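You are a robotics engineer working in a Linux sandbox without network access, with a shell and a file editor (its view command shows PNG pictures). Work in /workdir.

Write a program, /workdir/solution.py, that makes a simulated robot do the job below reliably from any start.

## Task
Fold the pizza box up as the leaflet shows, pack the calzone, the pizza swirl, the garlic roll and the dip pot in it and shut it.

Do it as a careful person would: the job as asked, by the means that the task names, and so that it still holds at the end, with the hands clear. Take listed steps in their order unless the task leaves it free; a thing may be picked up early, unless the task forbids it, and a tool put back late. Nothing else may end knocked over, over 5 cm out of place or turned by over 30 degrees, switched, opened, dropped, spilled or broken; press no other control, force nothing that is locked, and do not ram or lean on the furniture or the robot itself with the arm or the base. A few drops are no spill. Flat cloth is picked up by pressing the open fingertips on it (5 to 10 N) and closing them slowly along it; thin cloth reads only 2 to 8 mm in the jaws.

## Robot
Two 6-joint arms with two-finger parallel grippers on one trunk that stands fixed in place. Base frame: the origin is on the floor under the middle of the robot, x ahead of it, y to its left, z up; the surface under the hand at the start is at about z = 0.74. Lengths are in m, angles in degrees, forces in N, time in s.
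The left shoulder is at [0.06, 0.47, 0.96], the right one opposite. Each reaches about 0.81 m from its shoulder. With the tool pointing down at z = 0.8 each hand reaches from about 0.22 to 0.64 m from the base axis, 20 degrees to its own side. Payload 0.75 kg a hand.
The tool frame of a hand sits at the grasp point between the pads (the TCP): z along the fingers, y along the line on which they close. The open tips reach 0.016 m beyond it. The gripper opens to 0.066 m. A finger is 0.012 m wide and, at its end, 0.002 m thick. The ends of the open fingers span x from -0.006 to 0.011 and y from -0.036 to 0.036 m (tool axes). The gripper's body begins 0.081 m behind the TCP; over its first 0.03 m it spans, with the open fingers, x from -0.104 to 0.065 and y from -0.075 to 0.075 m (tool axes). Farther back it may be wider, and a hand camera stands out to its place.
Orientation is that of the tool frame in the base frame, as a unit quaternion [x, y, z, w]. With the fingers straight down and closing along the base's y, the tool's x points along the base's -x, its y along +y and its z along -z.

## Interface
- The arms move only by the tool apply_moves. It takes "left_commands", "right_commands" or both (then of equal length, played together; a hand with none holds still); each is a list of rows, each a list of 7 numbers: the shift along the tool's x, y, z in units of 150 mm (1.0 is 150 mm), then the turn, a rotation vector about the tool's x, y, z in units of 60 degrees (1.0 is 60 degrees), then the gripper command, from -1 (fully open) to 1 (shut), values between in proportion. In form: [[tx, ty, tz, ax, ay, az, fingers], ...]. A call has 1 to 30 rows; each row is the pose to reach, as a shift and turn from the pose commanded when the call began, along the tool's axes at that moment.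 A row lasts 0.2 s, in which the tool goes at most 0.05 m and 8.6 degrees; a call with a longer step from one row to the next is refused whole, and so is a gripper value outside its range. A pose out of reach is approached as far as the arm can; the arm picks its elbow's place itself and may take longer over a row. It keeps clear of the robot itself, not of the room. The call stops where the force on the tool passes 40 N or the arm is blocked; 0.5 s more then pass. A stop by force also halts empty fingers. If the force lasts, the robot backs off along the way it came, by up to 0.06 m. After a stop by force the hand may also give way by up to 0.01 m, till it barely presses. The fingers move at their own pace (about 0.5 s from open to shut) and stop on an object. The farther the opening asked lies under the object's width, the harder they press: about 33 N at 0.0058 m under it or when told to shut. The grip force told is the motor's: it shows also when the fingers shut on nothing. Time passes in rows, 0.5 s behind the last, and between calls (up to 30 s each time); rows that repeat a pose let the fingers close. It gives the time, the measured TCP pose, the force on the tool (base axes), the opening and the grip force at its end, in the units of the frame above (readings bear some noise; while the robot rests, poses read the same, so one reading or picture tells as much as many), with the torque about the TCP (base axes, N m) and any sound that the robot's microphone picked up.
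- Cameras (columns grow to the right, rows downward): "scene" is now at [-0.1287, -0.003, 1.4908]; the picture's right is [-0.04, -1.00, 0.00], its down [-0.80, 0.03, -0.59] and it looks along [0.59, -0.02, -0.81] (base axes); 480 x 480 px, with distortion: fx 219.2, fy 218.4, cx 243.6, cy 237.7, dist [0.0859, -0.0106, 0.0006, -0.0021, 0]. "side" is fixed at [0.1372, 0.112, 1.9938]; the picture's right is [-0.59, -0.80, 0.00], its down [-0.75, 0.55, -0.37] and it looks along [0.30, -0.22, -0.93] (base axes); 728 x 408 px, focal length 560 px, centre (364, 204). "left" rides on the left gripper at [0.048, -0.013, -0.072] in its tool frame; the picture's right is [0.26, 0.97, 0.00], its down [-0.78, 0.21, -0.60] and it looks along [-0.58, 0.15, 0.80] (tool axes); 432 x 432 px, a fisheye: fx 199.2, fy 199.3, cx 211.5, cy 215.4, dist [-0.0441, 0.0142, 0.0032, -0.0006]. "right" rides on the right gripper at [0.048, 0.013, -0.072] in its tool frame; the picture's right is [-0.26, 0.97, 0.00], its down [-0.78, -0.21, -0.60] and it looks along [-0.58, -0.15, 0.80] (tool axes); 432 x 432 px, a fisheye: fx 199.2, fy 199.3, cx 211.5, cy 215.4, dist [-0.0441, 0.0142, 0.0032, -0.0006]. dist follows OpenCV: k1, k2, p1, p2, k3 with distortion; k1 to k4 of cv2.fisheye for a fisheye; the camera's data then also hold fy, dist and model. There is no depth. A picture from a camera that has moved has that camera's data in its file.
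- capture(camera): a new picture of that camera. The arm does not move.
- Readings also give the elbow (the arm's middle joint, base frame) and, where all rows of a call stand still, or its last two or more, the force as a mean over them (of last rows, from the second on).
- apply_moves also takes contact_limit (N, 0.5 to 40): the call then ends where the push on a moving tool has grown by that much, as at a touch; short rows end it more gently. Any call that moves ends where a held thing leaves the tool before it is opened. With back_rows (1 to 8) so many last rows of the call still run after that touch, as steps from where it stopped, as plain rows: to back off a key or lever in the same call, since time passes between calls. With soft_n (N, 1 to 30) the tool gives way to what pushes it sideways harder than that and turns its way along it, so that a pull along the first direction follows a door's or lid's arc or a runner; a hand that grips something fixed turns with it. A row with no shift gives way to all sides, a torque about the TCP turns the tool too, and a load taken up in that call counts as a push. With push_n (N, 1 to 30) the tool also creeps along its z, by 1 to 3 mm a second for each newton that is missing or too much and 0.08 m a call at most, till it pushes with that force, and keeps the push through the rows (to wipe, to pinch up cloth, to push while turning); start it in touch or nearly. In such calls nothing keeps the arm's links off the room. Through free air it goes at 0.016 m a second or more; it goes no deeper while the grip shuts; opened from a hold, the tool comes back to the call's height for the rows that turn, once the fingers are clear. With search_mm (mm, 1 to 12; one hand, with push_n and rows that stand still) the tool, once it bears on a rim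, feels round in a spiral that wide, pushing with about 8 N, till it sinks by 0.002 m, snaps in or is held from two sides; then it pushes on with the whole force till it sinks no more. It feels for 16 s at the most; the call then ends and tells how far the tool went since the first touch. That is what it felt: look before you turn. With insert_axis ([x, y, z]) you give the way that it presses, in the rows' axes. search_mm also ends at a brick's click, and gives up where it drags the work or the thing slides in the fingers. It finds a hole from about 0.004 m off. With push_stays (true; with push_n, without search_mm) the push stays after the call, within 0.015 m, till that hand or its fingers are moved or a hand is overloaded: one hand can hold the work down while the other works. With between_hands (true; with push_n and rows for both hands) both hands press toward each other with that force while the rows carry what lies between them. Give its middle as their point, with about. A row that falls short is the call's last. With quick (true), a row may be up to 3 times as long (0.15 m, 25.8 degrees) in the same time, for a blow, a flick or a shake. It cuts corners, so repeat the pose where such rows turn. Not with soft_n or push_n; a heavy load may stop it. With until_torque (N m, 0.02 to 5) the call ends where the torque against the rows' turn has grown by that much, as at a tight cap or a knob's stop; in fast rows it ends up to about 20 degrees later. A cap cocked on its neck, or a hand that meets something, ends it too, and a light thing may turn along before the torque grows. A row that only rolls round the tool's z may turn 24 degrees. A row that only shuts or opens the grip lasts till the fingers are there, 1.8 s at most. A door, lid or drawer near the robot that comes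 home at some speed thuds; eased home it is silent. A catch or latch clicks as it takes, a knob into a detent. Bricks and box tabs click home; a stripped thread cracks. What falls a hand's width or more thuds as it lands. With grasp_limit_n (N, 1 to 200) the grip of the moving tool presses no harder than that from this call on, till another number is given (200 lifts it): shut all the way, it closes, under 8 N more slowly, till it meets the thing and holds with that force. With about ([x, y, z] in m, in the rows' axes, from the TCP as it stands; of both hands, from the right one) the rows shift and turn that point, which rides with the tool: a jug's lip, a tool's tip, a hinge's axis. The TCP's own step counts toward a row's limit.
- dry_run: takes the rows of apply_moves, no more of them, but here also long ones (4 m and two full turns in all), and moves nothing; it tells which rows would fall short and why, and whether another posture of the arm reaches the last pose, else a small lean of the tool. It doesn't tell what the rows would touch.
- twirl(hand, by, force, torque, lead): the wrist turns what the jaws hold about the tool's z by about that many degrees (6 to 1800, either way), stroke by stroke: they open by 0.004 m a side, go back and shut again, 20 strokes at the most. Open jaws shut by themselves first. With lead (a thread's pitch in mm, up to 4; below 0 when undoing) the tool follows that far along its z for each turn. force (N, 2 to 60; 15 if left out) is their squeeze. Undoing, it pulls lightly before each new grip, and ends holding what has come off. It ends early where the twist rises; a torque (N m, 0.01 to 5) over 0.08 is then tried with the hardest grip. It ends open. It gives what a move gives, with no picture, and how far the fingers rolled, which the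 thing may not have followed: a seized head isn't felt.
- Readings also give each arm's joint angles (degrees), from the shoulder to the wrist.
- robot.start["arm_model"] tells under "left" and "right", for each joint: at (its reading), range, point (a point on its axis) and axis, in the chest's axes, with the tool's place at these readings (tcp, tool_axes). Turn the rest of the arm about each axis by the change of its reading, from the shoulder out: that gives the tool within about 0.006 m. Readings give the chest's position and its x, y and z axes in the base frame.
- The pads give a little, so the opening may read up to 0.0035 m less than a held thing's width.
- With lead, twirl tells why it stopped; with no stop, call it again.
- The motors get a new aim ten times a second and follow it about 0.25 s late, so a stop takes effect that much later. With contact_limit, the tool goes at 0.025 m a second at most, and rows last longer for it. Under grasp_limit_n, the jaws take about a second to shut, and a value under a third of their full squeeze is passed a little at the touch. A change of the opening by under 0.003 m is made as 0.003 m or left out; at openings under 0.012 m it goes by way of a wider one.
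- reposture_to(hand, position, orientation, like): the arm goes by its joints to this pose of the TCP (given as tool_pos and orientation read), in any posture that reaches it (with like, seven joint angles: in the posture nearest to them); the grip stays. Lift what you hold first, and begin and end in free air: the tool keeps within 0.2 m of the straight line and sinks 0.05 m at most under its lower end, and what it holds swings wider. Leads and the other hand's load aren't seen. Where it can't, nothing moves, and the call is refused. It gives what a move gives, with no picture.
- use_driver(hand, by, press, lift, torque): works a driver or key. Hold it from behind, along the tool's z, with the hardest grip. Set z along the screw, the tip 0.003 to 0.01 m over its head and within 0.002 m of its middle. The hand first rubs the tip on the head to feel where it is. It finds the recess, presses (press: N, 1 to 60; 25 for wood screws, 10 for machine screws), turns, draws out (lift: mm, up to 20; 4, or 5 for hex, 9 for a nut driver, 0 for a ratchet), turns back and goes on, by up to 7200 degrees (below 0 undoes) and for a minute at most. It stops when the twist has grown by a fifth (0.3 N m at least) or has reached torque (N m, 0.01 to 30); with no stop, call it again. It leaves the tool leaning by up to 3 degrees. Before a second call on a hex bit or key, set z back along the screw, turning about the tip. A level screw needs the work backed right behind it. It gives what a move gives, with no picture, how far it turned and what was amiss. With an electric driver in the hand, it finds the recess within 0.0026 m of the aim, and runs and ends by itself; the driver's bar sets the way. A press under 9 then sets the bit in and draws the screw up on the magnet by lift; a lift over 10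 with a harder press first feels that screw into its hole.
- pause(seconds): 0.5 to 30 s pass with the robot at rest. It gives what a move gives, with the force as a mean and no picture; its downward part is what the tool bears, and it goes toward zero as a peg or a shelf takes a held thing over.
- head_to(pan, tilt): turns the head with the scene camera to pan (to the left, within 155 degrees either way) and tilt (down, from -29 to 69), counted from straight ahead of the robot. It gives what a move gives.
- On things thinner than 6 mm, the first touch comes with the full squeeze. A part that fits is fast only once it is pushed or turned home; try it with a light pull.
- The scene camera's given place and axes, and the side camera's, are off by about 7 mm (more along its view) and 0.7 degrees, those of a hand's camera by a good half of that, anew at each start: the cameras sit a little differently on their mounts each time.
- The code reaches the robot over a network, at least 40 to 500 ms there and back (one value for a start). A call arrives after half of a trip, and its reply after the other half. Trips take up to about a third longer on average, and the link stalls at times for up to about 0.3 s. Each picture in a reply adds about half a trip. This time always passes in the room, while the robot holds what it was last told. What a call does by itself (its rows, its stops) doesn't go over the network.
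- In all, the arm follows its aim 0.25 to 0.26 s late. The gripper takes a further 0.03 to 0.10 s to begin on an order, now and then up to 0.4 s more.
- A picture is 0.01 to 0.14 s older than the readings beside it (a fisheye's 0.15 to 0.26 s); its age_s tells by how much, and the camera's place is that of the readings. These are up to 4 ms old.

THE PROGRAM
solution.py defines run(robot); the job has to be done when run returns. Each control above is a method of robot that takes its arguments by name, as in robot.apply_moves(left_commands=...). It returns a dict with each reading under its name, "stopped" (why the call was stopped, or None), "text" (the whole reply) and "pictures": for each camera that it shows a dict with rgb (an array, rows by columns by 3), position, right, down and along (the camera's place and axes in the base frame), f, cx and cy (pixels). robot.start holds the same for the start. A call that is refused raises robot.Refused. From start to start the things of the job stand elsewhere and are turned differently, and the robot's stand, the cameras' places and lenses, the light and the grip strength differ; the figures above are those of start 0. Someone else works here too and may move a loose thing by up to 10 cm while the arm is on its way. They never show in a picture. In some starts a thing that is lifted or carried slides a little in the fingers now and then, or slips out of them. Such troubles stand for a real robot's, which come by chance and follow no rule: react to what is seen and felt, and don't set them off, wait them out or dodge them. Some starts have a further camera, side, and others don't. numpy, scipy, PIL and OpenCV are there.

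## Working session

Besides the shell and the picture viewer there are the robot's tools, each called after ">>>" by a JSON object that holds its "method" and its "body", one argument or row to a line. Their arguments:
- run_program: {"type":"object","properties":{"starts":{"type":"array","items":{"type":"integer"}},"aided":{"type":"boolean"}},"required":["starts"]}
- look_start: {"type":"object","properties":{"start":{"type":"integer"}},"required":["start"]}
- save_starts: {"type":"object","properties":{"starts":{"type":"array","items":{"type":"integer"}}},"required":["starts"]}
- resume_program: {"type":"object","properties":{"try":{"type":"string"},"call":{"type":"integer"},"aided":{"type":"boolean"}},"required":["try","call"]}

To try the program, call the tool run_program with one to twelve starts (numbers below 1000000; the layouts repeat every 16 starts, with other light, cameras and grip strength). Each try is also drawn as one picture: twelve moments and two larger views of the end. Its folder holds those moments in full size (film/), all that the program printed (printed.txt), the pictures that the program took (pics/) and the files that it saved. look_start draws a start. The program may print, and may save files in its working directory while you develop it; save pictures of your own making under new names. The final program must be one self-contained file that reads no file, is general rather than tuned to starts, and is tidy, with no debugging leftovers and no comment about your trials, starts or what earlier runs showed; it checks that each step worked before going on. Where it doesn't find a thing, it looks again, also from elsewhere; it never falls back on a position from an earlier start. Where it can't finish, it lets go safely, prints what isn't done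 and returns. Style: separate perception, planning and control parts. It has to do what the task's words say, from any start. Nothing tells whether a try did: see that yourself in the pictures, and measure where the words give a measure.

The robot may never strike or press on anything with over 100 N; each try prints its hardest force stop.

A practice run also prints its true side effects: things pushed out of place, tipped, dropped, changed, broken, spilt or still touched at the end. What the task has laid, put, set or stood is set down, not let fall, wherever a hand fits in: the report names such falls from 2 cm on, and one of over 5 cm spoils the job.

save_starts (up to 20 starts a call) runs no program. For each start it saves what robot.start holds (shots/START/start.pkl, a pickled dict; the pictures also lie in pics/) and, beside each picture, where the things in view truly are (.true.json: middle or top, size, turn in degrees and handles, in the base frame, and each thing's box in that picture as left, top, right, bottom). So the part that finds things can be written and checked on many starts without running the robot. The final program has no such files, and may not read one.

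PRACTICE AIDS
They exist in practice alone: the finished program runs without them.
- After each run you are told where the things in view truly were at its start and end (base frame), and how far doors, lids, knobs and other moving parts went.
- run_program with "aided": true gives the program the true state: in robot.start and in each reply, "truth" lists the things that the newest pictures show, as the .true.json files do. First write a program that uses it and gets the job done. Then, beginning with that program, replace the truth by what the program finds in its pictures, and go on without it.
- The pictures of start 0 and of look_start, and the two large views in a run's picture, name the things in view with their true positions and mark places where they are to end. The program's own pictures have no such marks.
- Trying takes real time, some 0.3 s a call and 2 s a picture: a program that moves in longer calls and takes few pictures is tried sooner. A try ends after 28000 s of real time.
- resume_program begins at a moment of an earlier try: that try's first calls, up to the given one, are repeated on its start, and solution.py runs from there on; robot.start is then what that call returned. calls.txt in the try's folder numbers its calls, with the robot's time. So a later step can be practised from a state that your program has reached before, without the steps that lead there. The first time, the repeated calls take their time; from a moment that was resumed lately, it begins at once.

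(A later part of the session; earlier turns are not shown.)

```bash
cd /workdir; cat src/control.py src/exp.py src/devjob.py src/harness.py
```

```text
from plans import *

# ---------------------------------------------------------------------------
# Control: the arms
# ---------------------------------------------------------------------------

JOINT_STIFFNESS = np.array([58, 345, 295, 13, 48, 10.0])
JOINT_FRICTION = np.array([0.25, 0.15, 0.37, 0.3, 0.22, 0.3])


class Arm:
    """One arm, in true coordinates.

    `zero` holds the calibrated errors of the joint readings. Commands lead the wanted joint angles
    by the friction lag of each joint and by the give that the wanted wrench causes.
    """

    def __init__(self, robot, name):
        self.robot, self.name, self.reply = robot, name, robot.start
        chest = Frame(np.array(robot.start["chest axes"]).T, 1000 * np.array(robot.start["chest position"]))
        self.kin = Kinematics(robot.start["arm_model"][name], Frame(p=chest.p))
        self.shoulder = self.kin.points[1]
        self.zero, self.mount = np.zeros(6), Frame()
        self.seat = self.reading.inverse() @ stated_frame(robot.start["pictures"][name])
        self.sag = np.array([0, -0.35, 0, 0, 0, 0])
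        self.engaged, self.clicks = False, 0
        self.restart(self.width)

    def restart(self, width):
        """Take the measured pose as the commanded one."""
        self.commanded = self.reading
        self.wanted = self.joints
        self.lead = np.zeros(6)
        self.aim = Aim(self.frame, width)

    def calibrate(self, zero, mount):
        self.zero, self.mount = zero, mount
        self.aim = replace(self.aim, frame=self.kin.forward(self.wanted + zero))

    def call(self, control, **arguments):
        self.reply = getattr(self.robot, control)(**arguments)
        self.clicks += str(self.reply.get("heard")).count("click")

    def sensed(self, key):
        return self.reply[f"{self.name}_{key}"]

    @property
    def reading(self):
        return Frame(Rotation.from_quat(self.sensed("orientation")).as_matrix(),
                     1000 * np.array(self.sensed("tool_pos")))

    @property
    def joints(self):
        return self.kin.inverse(self.reading, np.array(self.sensed("joint angles"))[Kinematics.JOINTS])[0]

    @property
    def frame(self):
        return self.kin.forward(self.joints + self.zero)

    @property
    def width(self):
        return 1000 * self.sensed("grip_width")

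    @property
    def force(self):
        return np.array(self.reply.get(f"{self.name}_mean force", self.sensed("ft_force")))

    @property
    def load(self):
        """For each joint, its load relative to the usual one; only the shoulder's varies much."""
        tool, points, _ = self.kin.chain(self.wanted)
        levers = np.hypot(*(np.array([points[2], points[4], tool.p]) - self.shoulder)[:, :2].T)
        return np.array([1, levers @ [0.75, 0.85, 0.4] / 610, 1, 1, 1, 1])

    @property
    def lag(self):
        """How far each joint stays behind its command when falling and when rising."""
        load = self.load
        return self.sag * load + np.outer([-1, 1], JOINT_FRICTION + [0, 0.48 * load[1], 0, 0, 0, 0])

    def tip(self, side=0):
        return self.frame(fingertip(side, self.width))

    def solve(self, path, q=None):
        """The aims and joint readings along a path, closer where a joint turns fast; None if the arm cannot follow."""
        q = (self.wanted if q is None else q) + self.zero
        aims, angles, ahead = [replace(self.aim, frame=self.kin.forward(q))], [], path[::-1]
        while ahead:
            following, reached = self.kin.inverse(ahead[-1].frame, q)
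            if reached and np.abs(following - q).max() < 20:
                q = following
                aims.append(ahead.pop())
                angles.append(q - self.zero)
                continue
            between = aims[-1].way_to(ahead[-1], 0.5, 0.15)
            if len(between) < 2:
                return None
            ahead.append(between[len(between) // 2 - 1])
        return aims[1:], angles

    def posture(self, frame):
        """The joint readings for a tool frame with the elbow up and the wrist bent down, or None."""
        away = frame(-WRIST * Z) - self.shoulder
        upper, forearm = np.degrees(link_slopes(away))
        q = np.array([atan2(away[1], away[0]) * self.kin.axes[0][2], 78.8 - upper, 11.2 + upper - forearm, 0, 0, 0])
        pitch = np.cross(self.kin.forward(q).R[:, 2], frame.R[:, 2])
        for joint, column, wanted in ((3, 1, pitch), (4, 2, frame.R[:, 2]), (5, 1, frame.R[:, 1])):
            tool, _, axes = self.kin.chain(q)
            q[joint] = atan2(np.cross(tool.R[:, column], wanted) @ axes[joint], tool.R[:, column] @ wanted)
        q, reached = self.kin.inverse(frame, q)
        return q - self.zero if reached else None

    def flight(self, aim, start):
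        """The aims and joint readings on a way joint by joint, no lower than its lower end; None if out of reach."""
        goal, first = self.posture(aim.frame), self.kin.forward(start + self.zero)
        if goal is None:
            return None
        shares = np.linspace(0, 1, 2 + int(max(np.abs(goal - start).max() / 7, norm(aim.frame.p - first.p) / 40)))[1:]
        angles = [start + (goal - start) * s for s in shares]
        for i, q in enumerate(angles):
            frame = self.kin.forward(q + self.zero)
            short = min(aim.frame.p[2], first.p[2]) - frame.p[2]
            if short > 5:
                angles[i] = self.kin.inverse(frame.shifted(Z * short), q + self.zero)[0] - self.zero
        return [Aim(self.kin.forward(q + self.zero), aim.width) for q in angles], angles

    def fly(self, aim):
        flight = self.flight(aim, self.wanted)
        if flight is None:
            raise Failure(f"the {self.name} arm cannot reach {np.round(aim.frame.p)}")
        self.play(*flight, 0)

    def move(self, *aims, step=25, swing=6, hold=1, **options):
        """Go through the aims on straight lines."""
        path = []
        for aim in aims:
            path += (path[-1] if path else self.aim).way_to(aim, step, swing)
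        way = self.solve(path)
        if way is None:
            raise Failure(f"the {self.name} arm cannot reach {np.round(aims[-1].frame.p)}")
        self.play(*way, hold, **options)

    def reach(self, *aims, **options):
        """Move to a point in free air and get there exactly."""
        self.move(*aims, **options)
        self.learn()
        self.settle()

    def grip(self, width, rows=4, **options):
        self.move(replace(self.aim, width=width), hold=rows, **options)

    def wait(self, seconds):
        self.call("pause", seconds=seconds)

    def play(self, path, angles, hold, **options):
        rows, self.travel = [], np.zeros(6)
        for aim, q in zip(path, angles):
            change, self.wanted = q - self.wanted, q
            self.travel = np.where(change * self.travel < 0, 0, self.travel) + change
            lag = np.where(change < 0, *self.lag)
            self.lead = self.lead + np.clip(np.abs(change) / 0.15, 0, 1) * (lag - self.lead)
            rows.append(self.row(aim))
        self.aim = path[-1]
        self.send(rows + rows[-1:] * hold, **options)

    def row(self, aim):
        give = np.degrees(self.kin.jacobian(self.wanted + self.zero)[1].T @ aim.wrench / JOINT_STIFFNESS)
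        return Aim(self.kin.forward(self.wanted + self.lead + give), aim.width)

    def send(self, rows, **options):
        """Play commands. A stop for a thing that left the fingers is passed over: holds are checked by the opening."""
        stops = 0
        while rows:
            steps = []
            for row in rows:
                steps += (steps[-1] if steps else Aim(self.commanded, row.width)).way_to(row, 48, 8.3)
            batch, rows, back = steps[:30], steps[30:], self.commanded.inverse()
            commands = [[*(back @ row.frame).p / 150, *turn_vector((back @ row.frame).R) / 60,
                         float(np.clip(1 - 2 * row.width / OPEN, -1, 1))] for row in batch]
            self.call("apply_moves", **{f"{self.name}_commands": commands}, **options)
            self.commanded, stop = batch[-1].frame, self.reply["stopped"] or ""
            slip = re.search(r"row (\d+).*held thing left", stop)
            if slip and stops < 4:
                self.commanded, rows, stops = self.reading, batch[min(int(slip[1]), len(batch)) - 1:] + rows, stops + 1
            elif stop or "out of reach" in self.reply["text"] and norm(self.reading.p - self.commanded.p) > 15:
                self.restart(batch[-1].width)
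                raise Failure(f"the {self.name} arm {stop or 'fell short'}")

    def learn(self):
        """Learn the joints' sag from a move through free air."""
        surprise = self.lead + self.wanted - self.joints - np.where(self.travel < 0, *self.lag)
        self.sag += 0.4 * surprise / self.load * ((np.abs(self.travel) > 0.3) & (np.abs(surprise) < 2))
        self.travel = np.zeros(6)

    def settle(self, tries=2, tolerance=0.8):
        """Nudge the joints that fell short."""
        for _ in range(tries):
            frame = self.frame
            if norm(frame.p - self.aim.frame.p) < tolerance and norm(turn_vector(frame.R @ self.aim.frame.R.T)) < 0.4:
                break
            short = self.wanted - self.joints
            lead = self.lead + short
            lead = np.where(short > 0, np.maximum(lead, self.lag[1]), np.minimum(lead, self.lag[0]))
            self.lead = self.lead + np.clip(np.abs(short) / 0.15, 0, 1) * (lead - self.lead)
            self.send([self.row(self.aim)] * 2)

    def rest(self):
        """Take the lead out of the command, so that the arm does not creep on while it stands."""
        self.lead = self.lag.mean(0)
        self.send([self.row(self.aim)])

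    def shoot(self):
        """A picture from the hand's camera, taken at rest."""
        self.wait(0.5)
        picture = self.robot.capture(camera=self.name)["pictures"][self.name]
        return Shot(picture, self.kin, self.kin.inverse(stated_frame(picture) @ self.seat.inverse(), self.joints)[0], self.seat)

    def view(self):
        shot = self.shoot()
        return View(shot.picture, shot.frame(self.zero, self.mount))
from devjob import *
class Exp(Dev):
    NAME='far wing'
    def trial(self,name,press=22,top=22,grip=12,push=4,drag=0,inside=18,share=.3,leans=(0,2.5,5,7.5,10,12.5)):
        arm=self.right; t=truebox(self.robot); self.box=Box(t.frame,self.box.angles)
        plan=Lever(self.box,0,name); reach=plan.length; inside=min(inside,OPEN-4-reach)
        width,floor=reach+inside+4,plan.length+1
        lean=-atan2(CARD,width); z0=None
        def st():
            o=plan.crease.inverse()(arm.tip(plan.outer)); a=now(self.robot,name)
            return '%.0f(%.1f w%.0f/%.0f F%.0f)'%(a,o[2]-z0-reach*sin(a),arm.width,arm.sensed('finger_force'),arm.force[2])
        out=[]
        arm.reach(plan.standing(inside, lean, width, 12))
        arm.reach(plan.standing(inside, lean, width, 6), step=10)
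        try:
            arm.move(plan.standing(inside, lean, width), plan.standing(inside, lean, width, -1, press, 0, share), step=3, hold=3)
            arm.move(replace(plan.standing(inside, lean, width, -1, press, 4, share), width=floor), hold=5, grasp_limit_n=min(11,grip)); z0=plan.crease.inverse()(arm.tip(plan.outer))[2]
            inside = min(inside, -plan.crease.inverse()(arm.tip(-plan.outer))[0])
            for k,lean in enumerate(leans):
                s=min(1,(k+1)/2)
                arm.move(replace(plan.standing(inside+drag*k, lean, arm.width, -1, press+(top-press)*s, 4+(push-4)*s), width=floor), swing=1.3, hold=0, grasp_limit_n=grip if k else min(11,grip)); out.append(st())
                if now(self.robot,name)>=17.5 or arm.width<floor+.7: break
        except Failure as e: out.append('stop')
        with suppress(Failure): arm.move(plan.standing(inside, lean-2, arm.width, 1), hold=0)
        with suppress(Failure): arm.move(plan.standing(inside, 0, 64, 3), plan.standing(inside, 0, 64, 14), hold=1)
        d=truebox(self.robot).place-self.box.place
        return ' '.join(out[1:])+' -> %.1f d%s'%(now(self.robot,name),np.round(d[:2]))
    def go(self):
        name=self.NAME
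        self.approach(self.right,Lever,name); home=self.box
        for kw in [dict(top=50,grip=8),dict(top=50,grip=12),dict(top=50,grip=16),dict(top=50,grip=16,drag=.8),dict(top=50,grip=20,drag=.5),dict(top=55,grip=25,drag=.5),dict(top=50,grip=16,share=.8),dict(top=50,grip=16,inside=22,press=28)]:
            print(*['%s=%s'%x for x in kw.items()],':',self.trial(name,**kw))
            if norm(self.box.place[:2]-home.place[:2])>18:
                self.right.move(self.right.aim.shifted(Z*90)); self.box=Box(truebox(self.robot).frame,self.box.angles)
                g=self.approach(self.right,Straddle,'far side',work=[]); self.carry(g,home); self.right.move(self.right.aim.shifted(-Z*3)); self.unpinch()
                self.approach(self.right,Lever,name,[])
    def steps(self): yield 'exp',self.go
from job import *
from aided import *
import traceback
class Dev(Job):
    ORACLE=True
    def note(self,*a):
        with open('detail.txt','a') as f: print('%d t%.0f'%(self.robot.calls,self.robot.clock),*a,file=f)
    def keep(self,kind,*data):
        with open('data.pkl','ab') as f: pickle.dump((kind,self.robot.calls,*data),f)
    def overviews(self,name): return overviews(self.right,self.box,name,(90,180,270))
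    def look(self,views):
        t=truebox(self.robot); cr=[n for k in self.box.unsure for n in(CURL if k=='curl' else[k])]
        self.keep('look',[(v.picture,v.frame) for v in views],self.box,t)
        d=t.place-self.box.place
        self.box=Box(t.frame,{**self.box.angles,**{n:t.angles[n] for n in cr}})
        self.note('look',len(views),'at',t.place,'moved',d,[round(t.angles[n]) for n in cr])
    def locate(self,food,guess=None):
        view=self.left.view(); sc=self.scene()
        if guess is None and 'side' in self.robot.start['pictures']: self.robot.capture(camera='side')
        T={n:self.robot.truth[n] for n in Packing.SLOTS if n in self.robot.truth}; t=T[food]
        self.keep('food',food,view.picture,view.frame,sc.picture,sc.frame,T,self.room,self.box)
        return Frame(turn(Z*(t['yaw']+90*0)),[1000*t['centre'][0],1000*t['centre'][1],1000*t['foot_top_z'][0]])
    def station(self,work):
        g=self.better_place(work)
        if g is not None: self.note('station',work[0][0].__name__,self.box.place,'->',g.place)
        super().station(work)
def drive(robot,resume=None,until=99,cls=Dev,fresh=False,step=None):
    spy=Spy(robot)
    if resume: job,first=restore(spy,'/workdir/runs/'+resume); job.__class__=cls
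    else: job,first=cls(spy),0
    if fresh:
        spy.calls=fresh
        for a in job.arms: a.reply=robot.start; a.restart(a.width)
        job.box=truebox(spy)
    for a in job.arms:
        if not hasattr(a,'clicks'): a.clicks=0; a.engaged=getattr(job,'holding',False) and a.name=='left'
    if job.box is not None and not hasattr(job.box,'unsure'): job.box.unsure={}
    if step is not None: first=step
    try:
        for k,(label,step) in enumerate(job.steps()):
            if k<first: continue
            if k>=until: break
            for attempt in range(2):
                try: step(); break
                except Failure as e:
                    print('FAIL',label,spy.calls,str(e)[:150],[f.name+':%d'%f.lineno for f in traceback.extract_tb(e.__traceback__)][1:4]); spy.show('state')
                    if attempt: return
                    job.clear()
            job.note(spy.state()); job.note('done',label); checkpoint(spy,(job,k+1),str(k+1))
            if k==0 and not resume: job.keep('room',job.room,job.box,job.eye,job.scene().picture); checkpoint(spy,(job,k+1),str(k+1))
    except Exception: print(traceback.format_exc()[-900:])
    finally:
        spy._w=[]; spy.show('END '+label)
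        spy.log=[(c,n,k,{a:b for a,b in r.items() if a not in('pictures','arm_model')}) for c,n,k,r in spy.log]; spy.save()
import pickle, time, os, sys
from geometry import *
np.set_printoptions(precision=1,suppress=True,linewidth=200)
CAL={9:dict(right=([-0.54,-0.44,0.73,1.77,-0.61,-4.25],[-8.59,-4.99,6.49,-0.28,-0.01,-0.03]),left=([-0.53,-0.06,0.13,0.78,0.65,1.22],[5.79,0.39,-4.85,-0.53,-0.04,-0.1])),
     3:dict(right=([0.63,0.14,0.25,-1.82,-0.63,4.88],[4.2,0.44,-6.61,0.12,-0.7,0.15]),left=([1.49,0.87,-0.95,-3.57,-0.87,-0.87],[3.47,1.76,-4.98,-0.38,0.15,0.3]))}
SHORT={'right side':'nS','left side':'fS','right front ear':'nFE','left front ear':'fFE','right back ear':'nBE','left back ear':'fBE','front wall':'FW','wall top':'WT','inner wall':'IW','back wall':'BW','lid':'LID','right lid wing':'nW','left lid wing':'fW','lid flap':'FL'}
class Spy:
    def __init__(s,robot,calls=0):
        s.r=robot; s.start=robot.start; s.Refused=robot.Refused; s.calls=calls; s.truth={}; s.log=[]; s.t0=time.time(); s.clock=0; s.note('start',{},robot.start)
    def note(s,name,kw,r):
        for t in r.get('truth') or []: s.truth[t['name'].replace('pizza box ','')]=t
        s.clock=r.get('clock',s.clock); s.log.append((s.calls,name,kw,r))
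        if r.get('stopped'): print('STOP',s.calls,r['stopped'][:110])
        for l in r.get('text','').split('\n'):
            if any(k in l for k in('sound','heard','short','clear of')): print('  TEXT',s.calls,l[:110])
    def __getattr__(s,name):
        if name.startswith('_'): raise AttributeError(name)
        def f(**kw):
            r=getattr(s.r,name)(**kw); s.calls+=1; s.note(name,kw,r); return r
        return f
    def state(s):
        t=s.truth.get('pizza box')
        if not t: return ''
        return ' '.join('%s=%.0f'%(SHORT.get(n,n),t['now']) for n,t in s.truth.items() if 'now' in t and abs(t['now'])>0.9)+' box %d %d %d yaw %d tilt %d'%(*[round(1000*v) for v in t['centre']],(t['yaw']+360)%360-180,t['tilt'])
    def show(s,tag,a=None):
        x=''
        if a: f=a.frame; x='%s e%s r%s F%s w%.1f/%.0f'%(a.name[0],f.p-a.aim.frame.p,turn_vector(f.R@a.aim.frame.R.T),np.round(a.force).astype(int),a.width,a.sensed('finger_force'))
        st=s.state(); w=st.split(' box ')[0].split(); new=[k for k in w if k not in getattr(s,'_w',[])]; s._w=w
        print('%d t%.0f %s'%(s.calls,s.clock,tag),x,'|',' '.join(new),'box',st.split(' box ')[-1])
    def save(s):
        pickle.dump(s.log,open('log.pkl','wb')); print('wall',round(time.time()-s.t0))
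class P(pickle.Pickler):
    def persistent_id(s,o): return 'robot' if isinstance(o,Spy) else None
class U(pickle.Unpickler):
    def persistent_load(s,i): return s.spy
def checkpoint(spy,job,name):
    P(open(f'ck_{name}.pkl','wb')).dump((spy.calls,spy.truth,job))
def restore(spy,path):
    u=U(open(path,'rb')); u.spy=spy; spy.calls,truth,job=u.load(); spy.truth={**truth,**spy.truth}; return job
```

```bash
cd /workdir; cat src/vision.py src/calib.py src/room.py
```

```text
from box import *

# ---------------------------------------------------------------------------
# Perception: pictures, and the box's edges in them
# ---------------------------------------------------------------------------


DOUBT = 0.2


def stated_frame(picture):
    axes = Rotation.from_matrix(np.array([picture[key] for key in ("right", "down", "along")]).T).as_matrix()
    return Frame(axes, 1000 * np.array(picture["position"]))


def nudge(values):
    """A small correction from three shifts and three turns."""
    return Frame(turn(values[3:6]), values[:3])


class View:
    """A picture and its camera's frame: x to the right, y down, z along the line of sight."""

    def __init__(self, picture, frame):
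        self.picture, self.frame = picture, frame
        self.rgb = np.asarray(picture["rgb"], np.float32)
        grey = self.rgb.mean(2)
        dark = cv2.morphologyEx(np.uint8(grey < 0.38 * np.percentile(grey, 92)), cv2.MORPH_OPEN, np.ones((5, 5)))
        self.usable = 1.0 - cv2.dilate(dark, np.ones((7, 7)))
        self.shade = np.log(self.rgb @ np.float32([0, 0.35, 0.65]) + 20)
        self.slopes = {}

    def project(self, points, frame=None):
        frame, lens = frame or self.frame, self.picture
        x, y, z = np.moveaxis((points - frame.p) @ frame.R, -1, 0)
        k = list(lens.get("dist", [])) + [0] * 5
        if lens.get("model") == "fisheye":
            radius = np.hypot(x, y) + 1e-9
            angle = np.minimum(np.arctan2(radius, z), 1.7)
            a2 = angle * angle
            scale = angle * (1 + a2 * (k[0] + a2 * (k[1] + a2 * (k[2] + a2 * k[3])))) / radius
            x, y = x * scale, y * scale
        else:
            x, y = x / np.maximum(z, 1), y / np.maximum(z, 1)
            r2 = np.minimum(x * x + y * y, 4)
            scale = 1 + r2 * (k[0] + r2 * (k[1] + r2 * k[4]))
            x, y = (x * scale + 2 * k[2] * x * y + k[3] * (r2 + 2 * x * x),
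                    y * scale + 2 * k[3] * x * y + k[2] * (r2 + 2 * y * y))
        return np.stack([lens["f"] * x + lens["cx"], lens.get("fy", lens["f"]) * y + lens["cy"]], -1)

    @staticmethod
    def at(image, pixels):
        """The image's values at a two-dimensional array of pixels; zero outside it."""
        return cv2.remap(image.astype(np.float32, copy=False), pixels.astype(np.float32), None, cv2.INTER_LINEAR)

    def darkening(self, pixels, normals, blur):
        """How fast the picture darkens along the normals, and how fast it changes across them."""
        if blur not in self.slopes:
            smooth = cv2.GaussianBlur(self.shade, (0, 0), blur)
            self.slopes[blur] = np.dstack([g * self.usable * blur for g in np.gradient(smooth)[::-1]])
        slope = self.at(self.slopes[blur], pixels)
        return (-slope[..., 0] * normals[..., 0] - slope[..., 1] * normals[..., 1],
                np.abs(slope[..., 0] * normals[..., 1] - slope[..., 1] * normals[..., 0]))

    def from_above(self, xs, ys, height=0.0):
        """A level plane as seen in this picture, x along the rows: colours, and where they can be used."""
        pixels = self.project(np.stack(np.meshgrid(xs, ys, [TABLE + height], indexing="ij"), -1)[:, :, 0])
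        return self.at(self.rgb, pixels), self.at(self.usable, pixels) > 0.99


def inside(outline, points):
    """Which of the points lie within a polygon."""
    a = np.asarray(outline, float)
    b = np.roll(a, -1, 0)
    x, y = points[..., :1], points[..., 1:2]
    crossing = a[:, 0] + (y - a[:, 1]) * (b[:, 0] - a[:, 0]) / (b[:, 1] - a[:, 1] + 1e-12)
    return (((a[:, 1] > y) != (b[:, 1] > y)) & (x < crossing)).sum(-1) % 2 == 1


def outline_samples(spacing=5.0):
    """Points round every panel of the blank: its number, the point, the outward direction and the crease, if on one."""
    samples = []
    for number, (name, panel) in enumerate(PANELS.items()):
        joined = {other: other for other in PANELS if PANELS[other].parent == name}
        joined |= {panel.parent: name} if panel.parent else {}
        corners = np.array(panel.outline, float)
        for a, b in zip(corners, np.roll(corners, -1, 0)):
            count = int(norm(b - a) / spacing)
            for point in np.linspace(a, b, 2 * count + 1)[1::2]:
                out = unit([b[1] - a[1], a[0] - b[0]])
                out = -out if inside(corners, point + 0.5 * out) else out
                crease = [c for other, c in joined.items() if inside(PANELS[other].outline, point + 0.5 * out)]
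                samples.append((number, [*point, 0], [*out, 0], crease[0] if crease else ""))
    return [np.array(column) for column in zip(*samples)]


def placed(box, panels, flat):
    """Where points of the flat blank are now, each on the panel with the given number."""
    frames = box.placements().values()
    R, p = np.array([frame.R for frame in frames]), np.array([frame.p for frame in frames])
    return np.einsum("nij,nj->ni", R[panels], flat) + p[panels]


class Edges:
    """The edges of a box's known panels that a camera can see.

    Their normals point to the side that should be darker: off a flat panel, into a raised one.
    `either` is the weight of the opposite contrast.
    """

    PANEL, POINT, OUT, CREASE = outline_samples()

    def __init__(self, box, view):
        frames, names = box.placements(), box.known()
        known = np.isin(list(PANELS), names)
        chosen = known[self.PANEL] & np.isin(self.CREASE, [""] + [name for name in names[1:] if box.angles[name] > 50])
        self.panel, self.flat, out, cut = self.PANEL[chosen], self.POINT[chosen], self.OUT[chosen], self.CREASE[chosen] == ""
        eyes = np.array([frame.inverse()(view.frame.p) for frame in frames.values()])
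        raised = np.array([frame.R[2, 2] < 0.9 for frame in frames.values()])[self.panel]
        inner = eyes[self.panel, 2] > CARD / 2
        rim = raised & (cut | ~inner) & (((eyes[self.panel] - self.flat) * out).sum(1) > 0)
        self.flat[:, 2] = CARD * (inner != rim)
        self.flat[inner & ~cut] -= CARD / 2 * out[inner & ~cut]
        self.either = 0.7 * (raised | ~cut)
        darker = np.where(rim[:, None], np.outer(2 * inner - 1, Z), out * (1 - 2 * raised[:, None]))
        points = self.points(box)
        pixels = view.project(points)
        along, inward = (view.project(self.points(box, way)) - pixels for way in (np.cross(out, Z), darker))
        self.scale = np.linalg.norm(along, axis=1)
        normals = along[:, ::-1] * [1, -1] / (self.scale[:, None] + 1e-9)
        self.normals = normals * np.where((normals * inward).sum(1, keepdims=True) < 0, -1, 1)
        seen = self.scale > 0.08
        for number in np.flatnonzero(known):
            frame, outline = frames[list(PANELS)[number]], list(PANELS.values())[number].outline
            start, ends = eyes[number] - Z * CARD / 2, (points - frame.p) @ frame.R - Z * CARD / 2
            behind = np.flatnonzero((start[2] * ends[:, 2] < 0) & (self.panel != number))
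            share = start[2] / (start[2] - ends[behind, 2:])
            seen[behind] &= ~inside(outline, start + share * (ends[behind] - start))
        self.keep(seen)

    def keep(self, chosen):
        for key in ("panel", "flat", "either", "normals", "scale"):
            setattr(self, key, getattr(self, key)[chosen])
        return self

    def points(self, box, offset=0.0):
        return placed(box, self.panel, self.flat + offset)

    def evidence(self, view, pixels, blur, spin=0.0):
        """How far the picture speaks for or against each edge at these pixels (one row per guess)."""
        along, across = view.darkening(pixels, self.normals @ turn(Z * spin)[:2, :2], blur)
        strength = np.maximum(np.maximum(along, -self.either * along) - across, 0)
        return strength / (strength + 0.03) - DOUBT * view.at(view.usable, pixels)

    def match(self, view, pixels, reach):
        """Where each edge is found within `reach` pixels, and whether it is found at all."""
        offsets = np.arange(-reach - 0.5, reach + 0.6, 0.5)
        rows = pixels[None] + offsets[:, None, None] * self.normals
        along, across = view.darkening(rows, self.normals, 0.8)
        strength = np.maximum(along, -self.either * along)
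        peaks = (strength[1:-1] >= strength[:-2]) & (strength[1:-1] > strength[2:]) & (strength > across)[1:-1]
        merit = peaks * np.minimum(strength[1:-1], 0.08) * np.exp(-(offsets[1:-1, None] / reach) ** 2)
        best, column = 1 + merit.argmax(0), np.arange(len(pixels))
        before, peak, after = (strength[best + i, column] for i in (-1, 0, 1))
        shift = offsets[best] + 0.25 * (before - after) / np.minimum(before - 2 * peak + after, -1e-9)
        found = (merit.max(0) > 0) & (peak > 0.012)
        return pixels + np.where(found, shift, 0)[:, None] * self.normals, found


def solve(residuals, start, spread, rounds=4, centre=None, softness=0.6):
    """Robust Gauss-Newton on pixel residuals, with a prior of the given spread about `centre`."""
    values, spread = np.array(start, float), np.asarray(spread, float)
    centre = np.array(start if centre is None else centre, float)
    for _ in range(rounds):
        errors = residuals(values)
        J = np.stack([(residuals(values + step) - errors) * 1e3 for step in np.diag(spread) * 1e-3], 1)
        change = np.zeros(len(values))
        for _ in range(6):
            weights = 1 / (1 + ((errors + J @ change) / softness) ** 2)
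            change = -np.linalg.solve(J.T @ (J * weights[:, None]) + np.eye(len(values)),
                                      J.T @ (weights * errors) + (values - centre) / spread)
        values = values + change * spread
    return values


def search_place(box, views, reach, spin, step):
    """The box moved to where its edges fit best, within `reach` millimetres and `spin` degrees."""
    grid = np.arange(-reach, reach + step / 2, step)
    shifts = np.stack(np.meshgrid(grid, grid, [0]), -1).reshape(-1, 1, 3)
    turns = np.linspace(-spin, spin, 1 + 2 * math.ceil(spin / step * 2.5))
    scores, pivot = np.zeros((len(turns), len(shifts))), None
    for view in views:
        edges = Edges(box, view)
        if len(edges.panel):
            edges.keep(slice(None, None, 1 + len(edges.panel) // 300))
            points, blur = edges.points(box), max(1.0, round(0.7 * step * np.median(edges.scale)))
            pivot = np.average(points, 0, edges.scale ** 2) if pivot is None else pivot
            for i, angle in enumerate(turns):
                pixels = view.project(Frame.about(pivot, Z * angle)(points) + shifts)
                scores[i] += edges.evidence(view, pixels, blur, angle).sum(1)
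    if pivot is None:
        return box
    i, j = np.unravel_index(scores.argmax(), scores.shape)
    return replace(box, frame=(Frame.about(pivot, Z * turns[i]) @ box.frame).shifted(shifts[j, 0]))


def merit(box, views, blur=1.0):
    """How well a box explains the pictures."""
    return sum(edges.evidence(view, view.project(edges.points(box))[None], blur).sum()
               for view in views if len((edges := Edges(box, view)).panel))


def refine(box, views, creases=(), reaches=(3, 2, 1.5)):
    """The box with its place and the named creases fitted to the edges nearby."""
    def changed(values):
        guess = box.folded(**{name: box.angle(name) + value for name, value in zip(creases, values[3:])})
        return replace(guess, frame=box.frame @ Frame(turn(Z * values[2]), [*values[:2], 0]))

    def residuals(values):
        guess = changed(values)
        return np.concatenate([((view.project(edges.points(guess)) - found) * edges.normals).sum(1)
                               for view, edges, found in matches])

    values = np.zeros(3 + len(creases))
    for reach in reaches:
        matches = [(view, *matched(changed(values), view, reach)) for view in views]
        values = solve(residuals, values, [10, 10, 3] + [2] * len(creases), 2, 0 * values, reach / 3)
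    return changed(values)


def matched(box, view, reach):
    """The box's edges that are found in a view, and the pixels where they are."""
    edges = Edges(box, view)
    if not len(edges.panel):
        return edges, np.zeros((0, 2))
    pixels, found = edges.match(view, view.project(edges.points(box)), reach)
    return edges.keep(found), pixels[found]


def support(box, views):
    """How many points of the box's edges are in sight, and the share of them that the pictures confirm."""
    hits = [np.zeros(0, bool)]
    for view in views:
        edges = Edges(box, view)
        if len(edges.panel):
            pixels = view.project(edges.points(box))
            hits.append(edges.match(view, pixels, 1.5)[1][view.at(view.usable, pixels[None])[0] > 0.99])
    hits = np.concatenate(hits)
    return len(hits), hits.sum() / max(len(hits), 1)


def find_blank(view):
    """The flat blank, wherever it lies in front of the robot."""
    guesses = [search_place(Box(Frame(turn(Z * yaw), [380, -170, TABLE])), [view], 220, 15, 10) for yaw in (-30, 0, 30)]
    fits = [refine(search_place(guess, [view], 12, 4, 3), [view], reaches=(2.5, 1.5)) for guess in guesses]
    return max(fits, key=lambda box: np.prod(support(box, [view])))


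def likely_folds(box, views, name):
    """The box with one unsure crease at each angle that fits better than its neighbours, and how well."""
    guesses = [box.folded(**{name: angle}) for angle in np.arange(box.unsure[name][0], box.unsure[name][1] + 1, 3)]
    merits = [-np.inf] + [merit(guess, views) - 0.03 * abs(guess.angle(name) - box.angle(name)) for guess in guesses] + [-np.inf]
    return [(merits[i + 1], guess) for i, guess in enumerate(guesses) if merits[i + 1] >= max(merits[i:i + 3])]


def track(box, views, wide=False):
    """The box as the pictures show it, with its unsure creases settled, or None."""
    guess = search_place(box, views, *((120, 24, 8) if wide else (32, 6, 4)))
    guesses = [refine(search_place(guess, views, 6, 2, 1.5), views)]
    for name in sorted(box.unsure, key=lambda name: list(PANELS).index(CURL[0] if name == "curl" else name)):
        folds = [fold for guess in guesses for fold in likely_folds(guess, views, name)]
        guesses = [guess for _, guess in sorted(folds, key=lambda fold: -fold[0])[:3]]
    best = max((refine(guess, views, list(box.unsure), (2, 1.5)) for guess in guesses), key=lambda fit: merit(fit, views))
    count, share = support(best, views)
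    return best if count > 50 and share > 0.1 else None
from vision import *

# ---------------------------------------------------------------------------
# Perception: calibration of the arms and the cameras on the flat blank
# ---------------------------------------------------------------------------


@dataclass
class Shot:
    """A hand camera's picture, with the joint readings and the camera's stated place in the tool frame."""

    picture: dict
    kin: Kinematics
    joints: np.ndarray
    seat: Frame

    def frame(self, zero, mount):
        return self.kin.forward(self.joints + zero) @ self.seat @ mount


def resect(view, box, spread, reaches=(5, 3, 2, 1.5)):
    """Move a view's camera to where the box's edges fit its picture."""
    stated, values = view.frame, np.zeros(6)
    for reach in reaches:
        edges, found = matched(box, view, reach)
        points = edges.points(box)
        values = solve(lambda v: ((view.project(points, stated @ nudge(v)) - found) * edges.normals).sum(1),
                       values, spread, 2, 0 * values, reach / 3)
        view.frame = stated @ nudge(values)


def align_with_blank(view, blank):
    """Put a roughly placed camera where it must be relative to the blank; tells how well the edges then fit."""
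    best, stated = (0.0, view.frame), view.frame
    for lift in (0, 15, -15):
        view.frame = stated.shifted(Z * lift)
        apparent = search_place(search_place(blank, [view], 54, 9, 6), [view], 6, 2, 2)
        view.frame = blank.frame @ apparent.frame.inverse() @ view.frame
        resect(view, blank, [15] * 3 + [4] * 3, (8, 6, 4, 3, 2, 1.5))
        count, share = support(blank, [view])
        best = max(best, (share * (count > 120), view.frame), key=lambda fit: fit[0])
        if best[0] > 0.85:
            break
    view.frame = best[1]
    return best[0]


def calibrate(shots, blank):
    """Joint zeros and camera mount of each arm, the blank's place and the share of pictures that agree.

    `shots` holds a list of shots for each arm.
    """
    every = [(12 * i + 3, shot) for i, arm_shots in enumerate(shots) for shot in arm_shots]
    views = [View(shot.picture, shot.frame(np.zeros(6), Frame())) for _, shot in every]
    aligned = [align_with_blank(view, blank) > 0.6 for view in views]
    spread = [30, 30, 3] + ([2, 1.2, 1.2, 4, 2, 5] + [6] * 3 + [0.5] * 3) * len(shots)

    def place(values):
        return Box(blank.frame @ Frame(turn(Z * values[2]), [*values[:2], 0]))

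    def camera(values, first, shot):
        return shot.frame(values[first:first + 6], nudge(values[first + 6:first + 12]))

    def residuals(values):
        frame = place(values).frame
        return np.concatenate([((view.project(frame(edges.flat), camera(values, *key)) - found) * edges.normals).sum(1)[::3]
                               for key, view, edges, found in matches] + [[0]])

    values = np.zeros(len(spread))
    matches = [(key, view, *matched(blank, view, 1.5)) for key, view, good in zip(every, views, aligned) if good]
    for softness in (30, 5, 1.5):
        values = solve(residuals, values, spread, 2, 0 * values, softness)
    for reach in (3, 2):
        for key, view in zip(every, views):
            view.frame = camera(values, *key)
        matches = [(key, view, *matched(place(values), view, reach)) for key, view in zip(every, views)]
        values = solve(residuals, values, spread, 2, 0 * values, 1.0)
    agreeing = np.mean([support(place(values), [view])[1] > 0.55 for view in views])
    return [(part[:6], nudge(part[6:])) for part in values[3:].reshape(-1, 12)], place(values), agreeing
from calib import *

# ---------------------------------------------------------------------------
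# Perception: the free part of the table
# ---------------------------------------------------------------------------

BOARD_TOP = 10.0
PLATFORM_EDGE, PLATFORM_TOP = 175.0, 92.0


@dataclass
class Line:
    """A line on the table; distances are positive on the side away from which `outward` points."""

    point: np.ndarray
    outward: np.ndarray

    def distance(self, points):
        return (self.point - points[..., :2]) @ self.outward


@dataclass
class Room:
    """The lines that bound the free part of the table, and the board's middle and long axis."""

    near: Line
    right: Line
    leaflet: Line
    board: Line
    board_frame: Frame

    def support(self, points):
        """How far points lie within the table's edges."""
        return np.minimum(self.near.distance(points), self.right.distance(points))

    def clearance(self, points):
        """How far points stay from the robot's platform, the leaflet, the food and what lies behind the board."""
        height, board = points[..., 2] - TABLE, self.board.distance(points)
        return np.minimum.reduce([np.maximum(points[..., 0] - PLATFORM_EDGE + 100 * (height < 15), height - PLATFORM_TOP),
                                  np.maximum(self.leaflet.distance(points) + 0.28 * height, height - 275),
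                                  np.maximum(board, height - 36),
                                  np.maximum(board + 140, height - 66)])


class TopView:
    """The table as seen from above, without the blank."""

    STEP = 3.0

    def __init__(self, view, blank):
        self.corner = np.array([150.0, -780.0])
        xs, ys = (start + self.STEP * np.arange(count) for start, count in zip(self.corner, (260, 420)))
        self.rgb, usable = view.from_above(xs, ys)
        flat = blank.frame.inverse()(np.stack(np.meshgrid(xs, ys, [TABLE], indexing="ij"), -1)[:, :, 0])
        covered = np.any([inside(panel.outline, flat) for panel in PANELS.values()], 0)
        self.white = np.median(self.rgb[covered & usable], 0)
        hidden = ~usable & (xs[:, None] > blank.frame.p[0]) & (ys > -480)
        self.free = 1.0 - cv2.dilate(np.uint8(covered | hidden), np.ones((5, 5)))
        self.slopes = np.gradient(cv2.GaussianBlur(np.log(self.rgb + 10), (0, 0), 1.0), axis=(0, 1))

    def first_line(self, start, heading, length, slides, spins, signs=(1, -1)):
        """The first straight edge of this length that is met from a point outward; sign 1 is one that brightens."""
        steps, along = np.arange(40, 480, self.STEP), np.linspace(-length / 2, length / 2, 70)
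        fits = []
        for spin in spins:
            outward, sideways = turn(Z * (heading + spin))[:2, :2].T
            across = np.max([np.tensordot(sign * outward, self.slopes, 1) for sign in signs], (0, 3))
            strength = np.maximum(across - np.abs(np.tensordot(sideways, self.slopes, 1)).mean(-1), 0) ** 2
            for slide in slides:
                middles = start + np.outer(steps, turn(Z * heading)[:2, 0]) + slide * turn(Z * heading)[:2, 1]
                pixels = ((middles[:, None] + np.outer(along, sideways) - self.corner) / self.STEP)[..., ::-1]
                weight = View.at(self.free, pixels)
                score = (View.at(strength / (strength + 0.012 ** 2), pixels) * weight).sum(1) / np.maximum(weight.sum(1), 25)
                fits += [(step, value, Line(middle, outward)) for step, value, middle in zip(steps, score, middles) if value > 0.55]
        if not fits:
            return Line(start + steps[-1] * turn(Z * heading)[:2, 0], turn(Z * heading)[:2, 0])
        nearest = min(line.distance(start) for _, _, line in fits)
        return max((fit for fit in fits if fit[2].distance(start) < nearest + 18), key=lambda fit: fit[1])[2]

    def board(self, within):
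        """The frame of the wooden board: x along it, away from the robot."""
        tint = np.log((self.rgb + 10) / (self.white + 10))
        wood = cv2.morphologyEx(np.uint8(tint[..., 0] - tint[..., 2] > 0.42), cv2.MORPH_OPEN, np.ones((3, 3)))
        count, labels = cv2.connectedComponents(wood)
        patches = [self.corner + self.STEP * np.argwhere(labels == label) for label in range(1, count)]
        patches = [patch[within(patch) > 0] for patch in patches]
        patch = max(patches, key=len, default=[])
        if len(patch) < 1200:
            raise Failure("the board with the food is not in sight")
        middle, size, angle = cv2.minAreaRect(np.float32(patch))
        yaw = (angle + 90 * (size[1] > size[0]) + 90) % 180 - 90
        return Frame(turn(Z * yaw), [*middle, TABLE + BOARD_TOP])


def survey(view, blank):
    top, middle = TopView(view, blank), blank.frame.p[:2]
    near = top.first_line(middle, 180, 800, [0], [-1.5, 0, 1.5])
    leaflet = top.first_line(middle, 0, 380, np.arange(-240, 241, 30), np.arange(-20, 21, 2), [1])
    right = top.first_line(near.point + [160, 0], -90, 280, [0], [-1.5, 0, 1.5])
    frame = top.board(lambda points: np.minimum(near.distance(points), right.distance(points)))
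    return Room(near, right, leaflet, Line(frame([0, -57.5, 0])[:2], frame.R[:2, 1]), frame)
```

```bash
cd /workdir; cat dev/log.py dev/lev.py dev/data.py dev/evaltrack.py dev/showtrack.py; cat /tmp/ed.py; cat src/aided.py; grep -h "body" runs/061_start*/printed.txt | head -20
```

```text
import sys,pickle; sys.path.insert(0,'/workdir/src')
from harness import *
run,a,b=sys.argv[1],int(sys.argv[2]),int(sys.argv[3]); keys=sys.argv[4].split(',') if len(sys.argv)>4 else None
log=pickle.load(open(f'/workdir/runs/{run}/log.pkl','rb')); T={}; last={}; C={}
def rd(r,h): return Frame(Rotation.from_quat(r[h+'_orientation']).as_matrix(),1000*np.array(r[h+'_tool_pos']))
for c,n,k,r in log:
    for t in r.get('truth') or []: T[SHORT.get(t['name'].replace('pizza box ',''),t['name'])]=t
    for h in('left','right'):
        if h not in C: C[h]=rd(r,h)
        if h+'_commands' in k: w=np.array(k[h+'_commands'][-1]); C[h]=rd(r,h) if r.get('stopped') else C[h]@Frame(turn(60*w[3:6]),150*w[:3])
    if not a<=c<=b or n=='capture':continue
    h='left' if 'left_commands' in k else 'right' if 'right_commands' in k else None
    s=''
    if h:
        p=1000*np.array(r[h+'_tool_pos']); s='%s%d %d,%d,%d F%s w%.0f/%.0f'%(h[0],len(k[h+'_commands']),p[0],p[1],p[2]-740,','.join('%.0f'%v for v in r.get(h+'_mean force',r[h+'_ft_force'])),1000*r[h+'_grip_width'],r[h+'_finger_force'])
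        s+=' c%d,%d,%d'%tuple(np.round(C[h].p-p))
    else: s=n+str(k.get('seconds',''))
    cur={q:round(t['now']) for q,t in T.items() if 'now' in t and (not keys or q in keys)}; t=T['pizza box']; cur['box']='%d,%d,%d,y%d,t%d'%(*[round(1000*v) for v in t['centre']],(t['yaw']+360)%360-180,t['tilt'])
    print(c,s,*['%s=%s'%(q,v) for q,v in cur.items() if last.get(q,0)!=v],'STOP' if r.get('stopped') else ''); last=cur
import sys; sys.path.insert(0,'/workdir/dev')
from data import *
class S: pass
def job_of(run,ck='ck_1'):
    s=S(); s.truth={}; return restore(s,f'/workdir/runs/{run}/{ck}.pkl')[0]
def trace(run,a,b,name,ckrun=None):
    job=job_of(ckrun or run); arm=job.right; log=pickle.load(open(f'/workdir/runs/{run}/log.pkl','rb')); s=S(); s.truth={}; s.log=[]
    print(run,'zero',arm.zero,'mount',arm.mount.p)
    for c,n,k,r in log:
        for t in r.get('truth') or []: s.truth[t['name'].replace('pizza box ','')]=t
        s.log=[(c,n,k,r)]
        if a<=c<=b and n!='capture':
            arm.reply=r; box=truebox(s); cr=box.crease(name).inverse(); o=1 if name.startswith('near') else -1
            i,u=cr(arm.tip(-o)),cr(arm.tip(o))
            if i[2]<9: print(c,'in %.1f %.1f out %.1f %.1f y%.0f'%(i[0],i[2]+1.5,u[0],u[2]+1.5,i[1]),'w%.1f/%.0f'%(arm.width,arm.sensed('finger_force')),'F',(cr.R@arm.force).round().astype(int),'%.1f'%box.angles[name],box.place.round())
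if __name__=='__main__': trace(sys.argv[1],int(sys.argv[2]),int(sys.argv[3]),sys.argv[4],*sys.argv[5:])
import sys,pickle,glob; sys.path.insert(0,'/workdir/src')
from devjob import *
from PIL import Image, ImageDraw
def load(run,kind=None):
    out=[]
    with open(f'/workdir/runs/{run}/data.pkl','rb') as f:
        while True:
            try: out.append(pickle.load(f))
            except EOFError: break
    return [d for d in out if kind in(None,d[0])]
def overlay(view,box,scale=1.5,panels=PANELS,label='',colour=(255,0,0),box2=None):
    im=Image.fromarray(np.uint8(view.rgb)); im=im.resize((int(im.width*scale),int(im.height*scale)),Image.LANCZOS); d=ImageDraw.Draw(im)
    for b,c in((box2,(0,200,0)),(box,colour)):
        if b is None: continue
        e=Edges(b,view); p=(view.project(e.points(b))+.5)*scale-.5
        for (x,y),cut in zip(p,e.signed): d.point((x,y),fill=c if cut else (0,80,255)); d.point((x+1,y),fill=c if cut else (0,80,255))
    d.text((3,3),label,fill=(255,255,0)); return im
def sheet(ims,out,cols=3):
    w,h=ims[0].size; W=Image.new('RGB',(w*cols,h*((len(ims)+cols-1)//cols)))
    for k,im in enumerate(ims): W.paste(im,((k%cols)*w,(k//cols)*h))
    W.save(out)
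import os; os.environ['OMP_NUM_THREADS']=os.environ['OPENBLAS_NUM_THREADS']='1'
import sys; sys.path.insert(0,'/workdir/dev')
from data import *
from multiprocessing import Pool
cv2.setNumThreads(1)
def one(x):
    run,d=x; _,call,arm,pic,fr,prior,cr,t=d[:8]; v=View(pic,fr); t0=time.time()
    b=track(prior,v,cr); dt=time.time()-t0
    if b is None: return run,call,None,dt
    foot=t.frame.inverse()(fr.p); foot=np.array([np.clip(foot[0],-90,90),np.clip(foot[1],-330,100),0])
    e=b.frame(foot)-t.frame(foot)
    return run,call,dict(box=b,e=e[:2],yaw=b.yaw-t.yaw,ang={n:(b.angles[n],t.angles[n]) for n in cr},sup=support(b,v),m=merit(b,v),mt=merit(refine(t,v,list(cr),(2,1.5)),v),arm=arm),dt
if __name__=='__main__':
    runs=sys.argv[1:]; X=[(r,d) for r in runs for d in load(r,'look')]
    with Pool(2) as p: out=p.map(one,X,1)
    pickle.dump(out,open('/tmp/track.pkl','wb')); E=[]; A=[]; nb=0
    for run,call,r,dt in out:
        if r is None: print(run,call,'None'); continue
        E.append([*r['e'],r['yaw'],r['sup'][1]]); da={n:a-t for n,(a,t) in r['ang'].items()}; A+=list(da.values())
        off={n:r['ang'][n] for n,v in da.items() if abs(v)>(12 if n in('wall top','inner wall') or 'ear' in n else 6)}
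        if norm(r['e'])>3.5 or abs(r['yaw'])>1.2 or off:
            nb+=1
            if nb<30: print(run,call,r['arm'][0],r['e'],'yaw %.1f'%r['yaw'],' '.join('%s %.0f/%.0f'%(n,*v) for n,v in off.items()),'sup %d %.2f'%r['sup'],'m %.0f/%.0f'%(r['m'],r['mt']))
    E=np.array(E); print(len(out),'bad',nb,'median',np.median(E,0).round(2).tolist(),'p90',np.percentile(np.abs(E),90,0).round(2).tolist(),'share min %.2f p5 %.2f'%(E[:,3].min(),np.percentile(E[:,3],5)),'angles p50/p90',np.percentile(np.abs(A),[50,90]),'t %.1f'%np.mean([o[3] for o in out]))
import sys; sys.path.insert(0,'/workdir/dev')
from data import *
out={(r,c):x for r,c,x,_ in pickle.load(open('/tmp/track.pkl','rb'))}; ims=[]
for a in sys.argv[1:]:
    r,c=a.split(':'); r=glob.glob('/workdir/runs/'+r.replace('_','_start'))[0].split('/')[-1]; d=[d for d in load(r,'look') if d[1]==int(c)][0]; x=out.get((r,int(c)))
    ims.append(overlay(View(d[3],d[4]),x['box'] if x else d[5],1.5,label=a,box2=d[7]))
sheet(ims,'/tmp/m.png',min(3,len(ims)) if len(ims)!=4 else 2)
def sub(f,a,b,n=1):
    f='/workdir/src/'+f; s=open(f).read(); assert s.count(a)>=1,(f,a); open(f,'w').write(s.replace(a,b) if n==0 else s.replace(a,b,n))
def between(f,a,b,new):
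    f='/workdir/src/'+f; s=open(f).read(); i=s.index(a); j=s.index(b,i) if b else len(s); open(f,'w').write(s[:i]+new+s[j:])
from box import *
from harness import *
TN={'near side':'right side','far side':'left side','near front ear':'right front ear','far front ear':'left front ear','near back ear':'right back ear','far back ear':'left back ear','near wing':'right lid wing','far wing':'left lid wing','flap':'lid flap'}
def now(spy,name): return spy.truth.get(TN.get(name,name),{}).get('now',0.)
def truebox(spy):
    t=spy.truth['pizza box']; c=1000*np.array(t['centre']); yaw=t['yaw']+180
    fresh={x['name'].replace('pizza box ',''):x for x in spy.log[-1][3].get('truth') or []}
    a,b=[fresh.get(n) for n in('right side','left side')]
    if a and b:
        d=np.array(b['pivot'])-a['pivot']; y2=atan2(d[1],d[0]); yaw+=np.clip((y2-yaw+180)%360-180,-.5,.5)
    b=Box(Frame(turn(Z*yaw),[c[0],c[1],TABLE]))
    for n in b.angles: b.angles[n]=now(spy,n)
    return b
  TEXT 288 right hand out of reach, approached as far as the arm can: row 1 (row 1: the arm would meet the robot's body; 
  TEXT 289 right hand out of reach, approached as far as the arm can: row 1 (row 1: the arm would meet the robot's body; 
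  TEXT 290 right hand out of reach, approached as far as the arm can: row 3 (row 3: the arm would meet the robot's body; 
  TEXT 309 right hand out of reach, approached as far as the arm can: row 1 (row 1: the arm would meet the robot's body; 
  TEXT 310 right hand out of reach, approached as far as the arm can: row 1 (row 1: the arm would meet the robot's body; 
  TEXT 311 right hand out of reach, approached as far as the arm can: row 1 (row 1: the arm would meet the robot's body; 
  TEXT 312 right hand out of reach, approached as far as the arm can: row 3 (row 3: the arm would meet the robot's body; 
  TEXT 294 right hand out of reach, approached as far as the arm can: row 3 (row 3: the arm would meet the robot's body; 
  TEXT 316 right hand out of reach, approached as far as the arm can: row 3 (row 3: the arm would meet the robot's body; 
  TEXT 1143 left hand out of reach, approached as far as the arm can: row 2 (row 2: the arm would meet the robot's body; s
  TEXT 1158 left hand out of reach, approached as far as the arm can: row 2 (row 2: the arm would meet the robot's body; s
```

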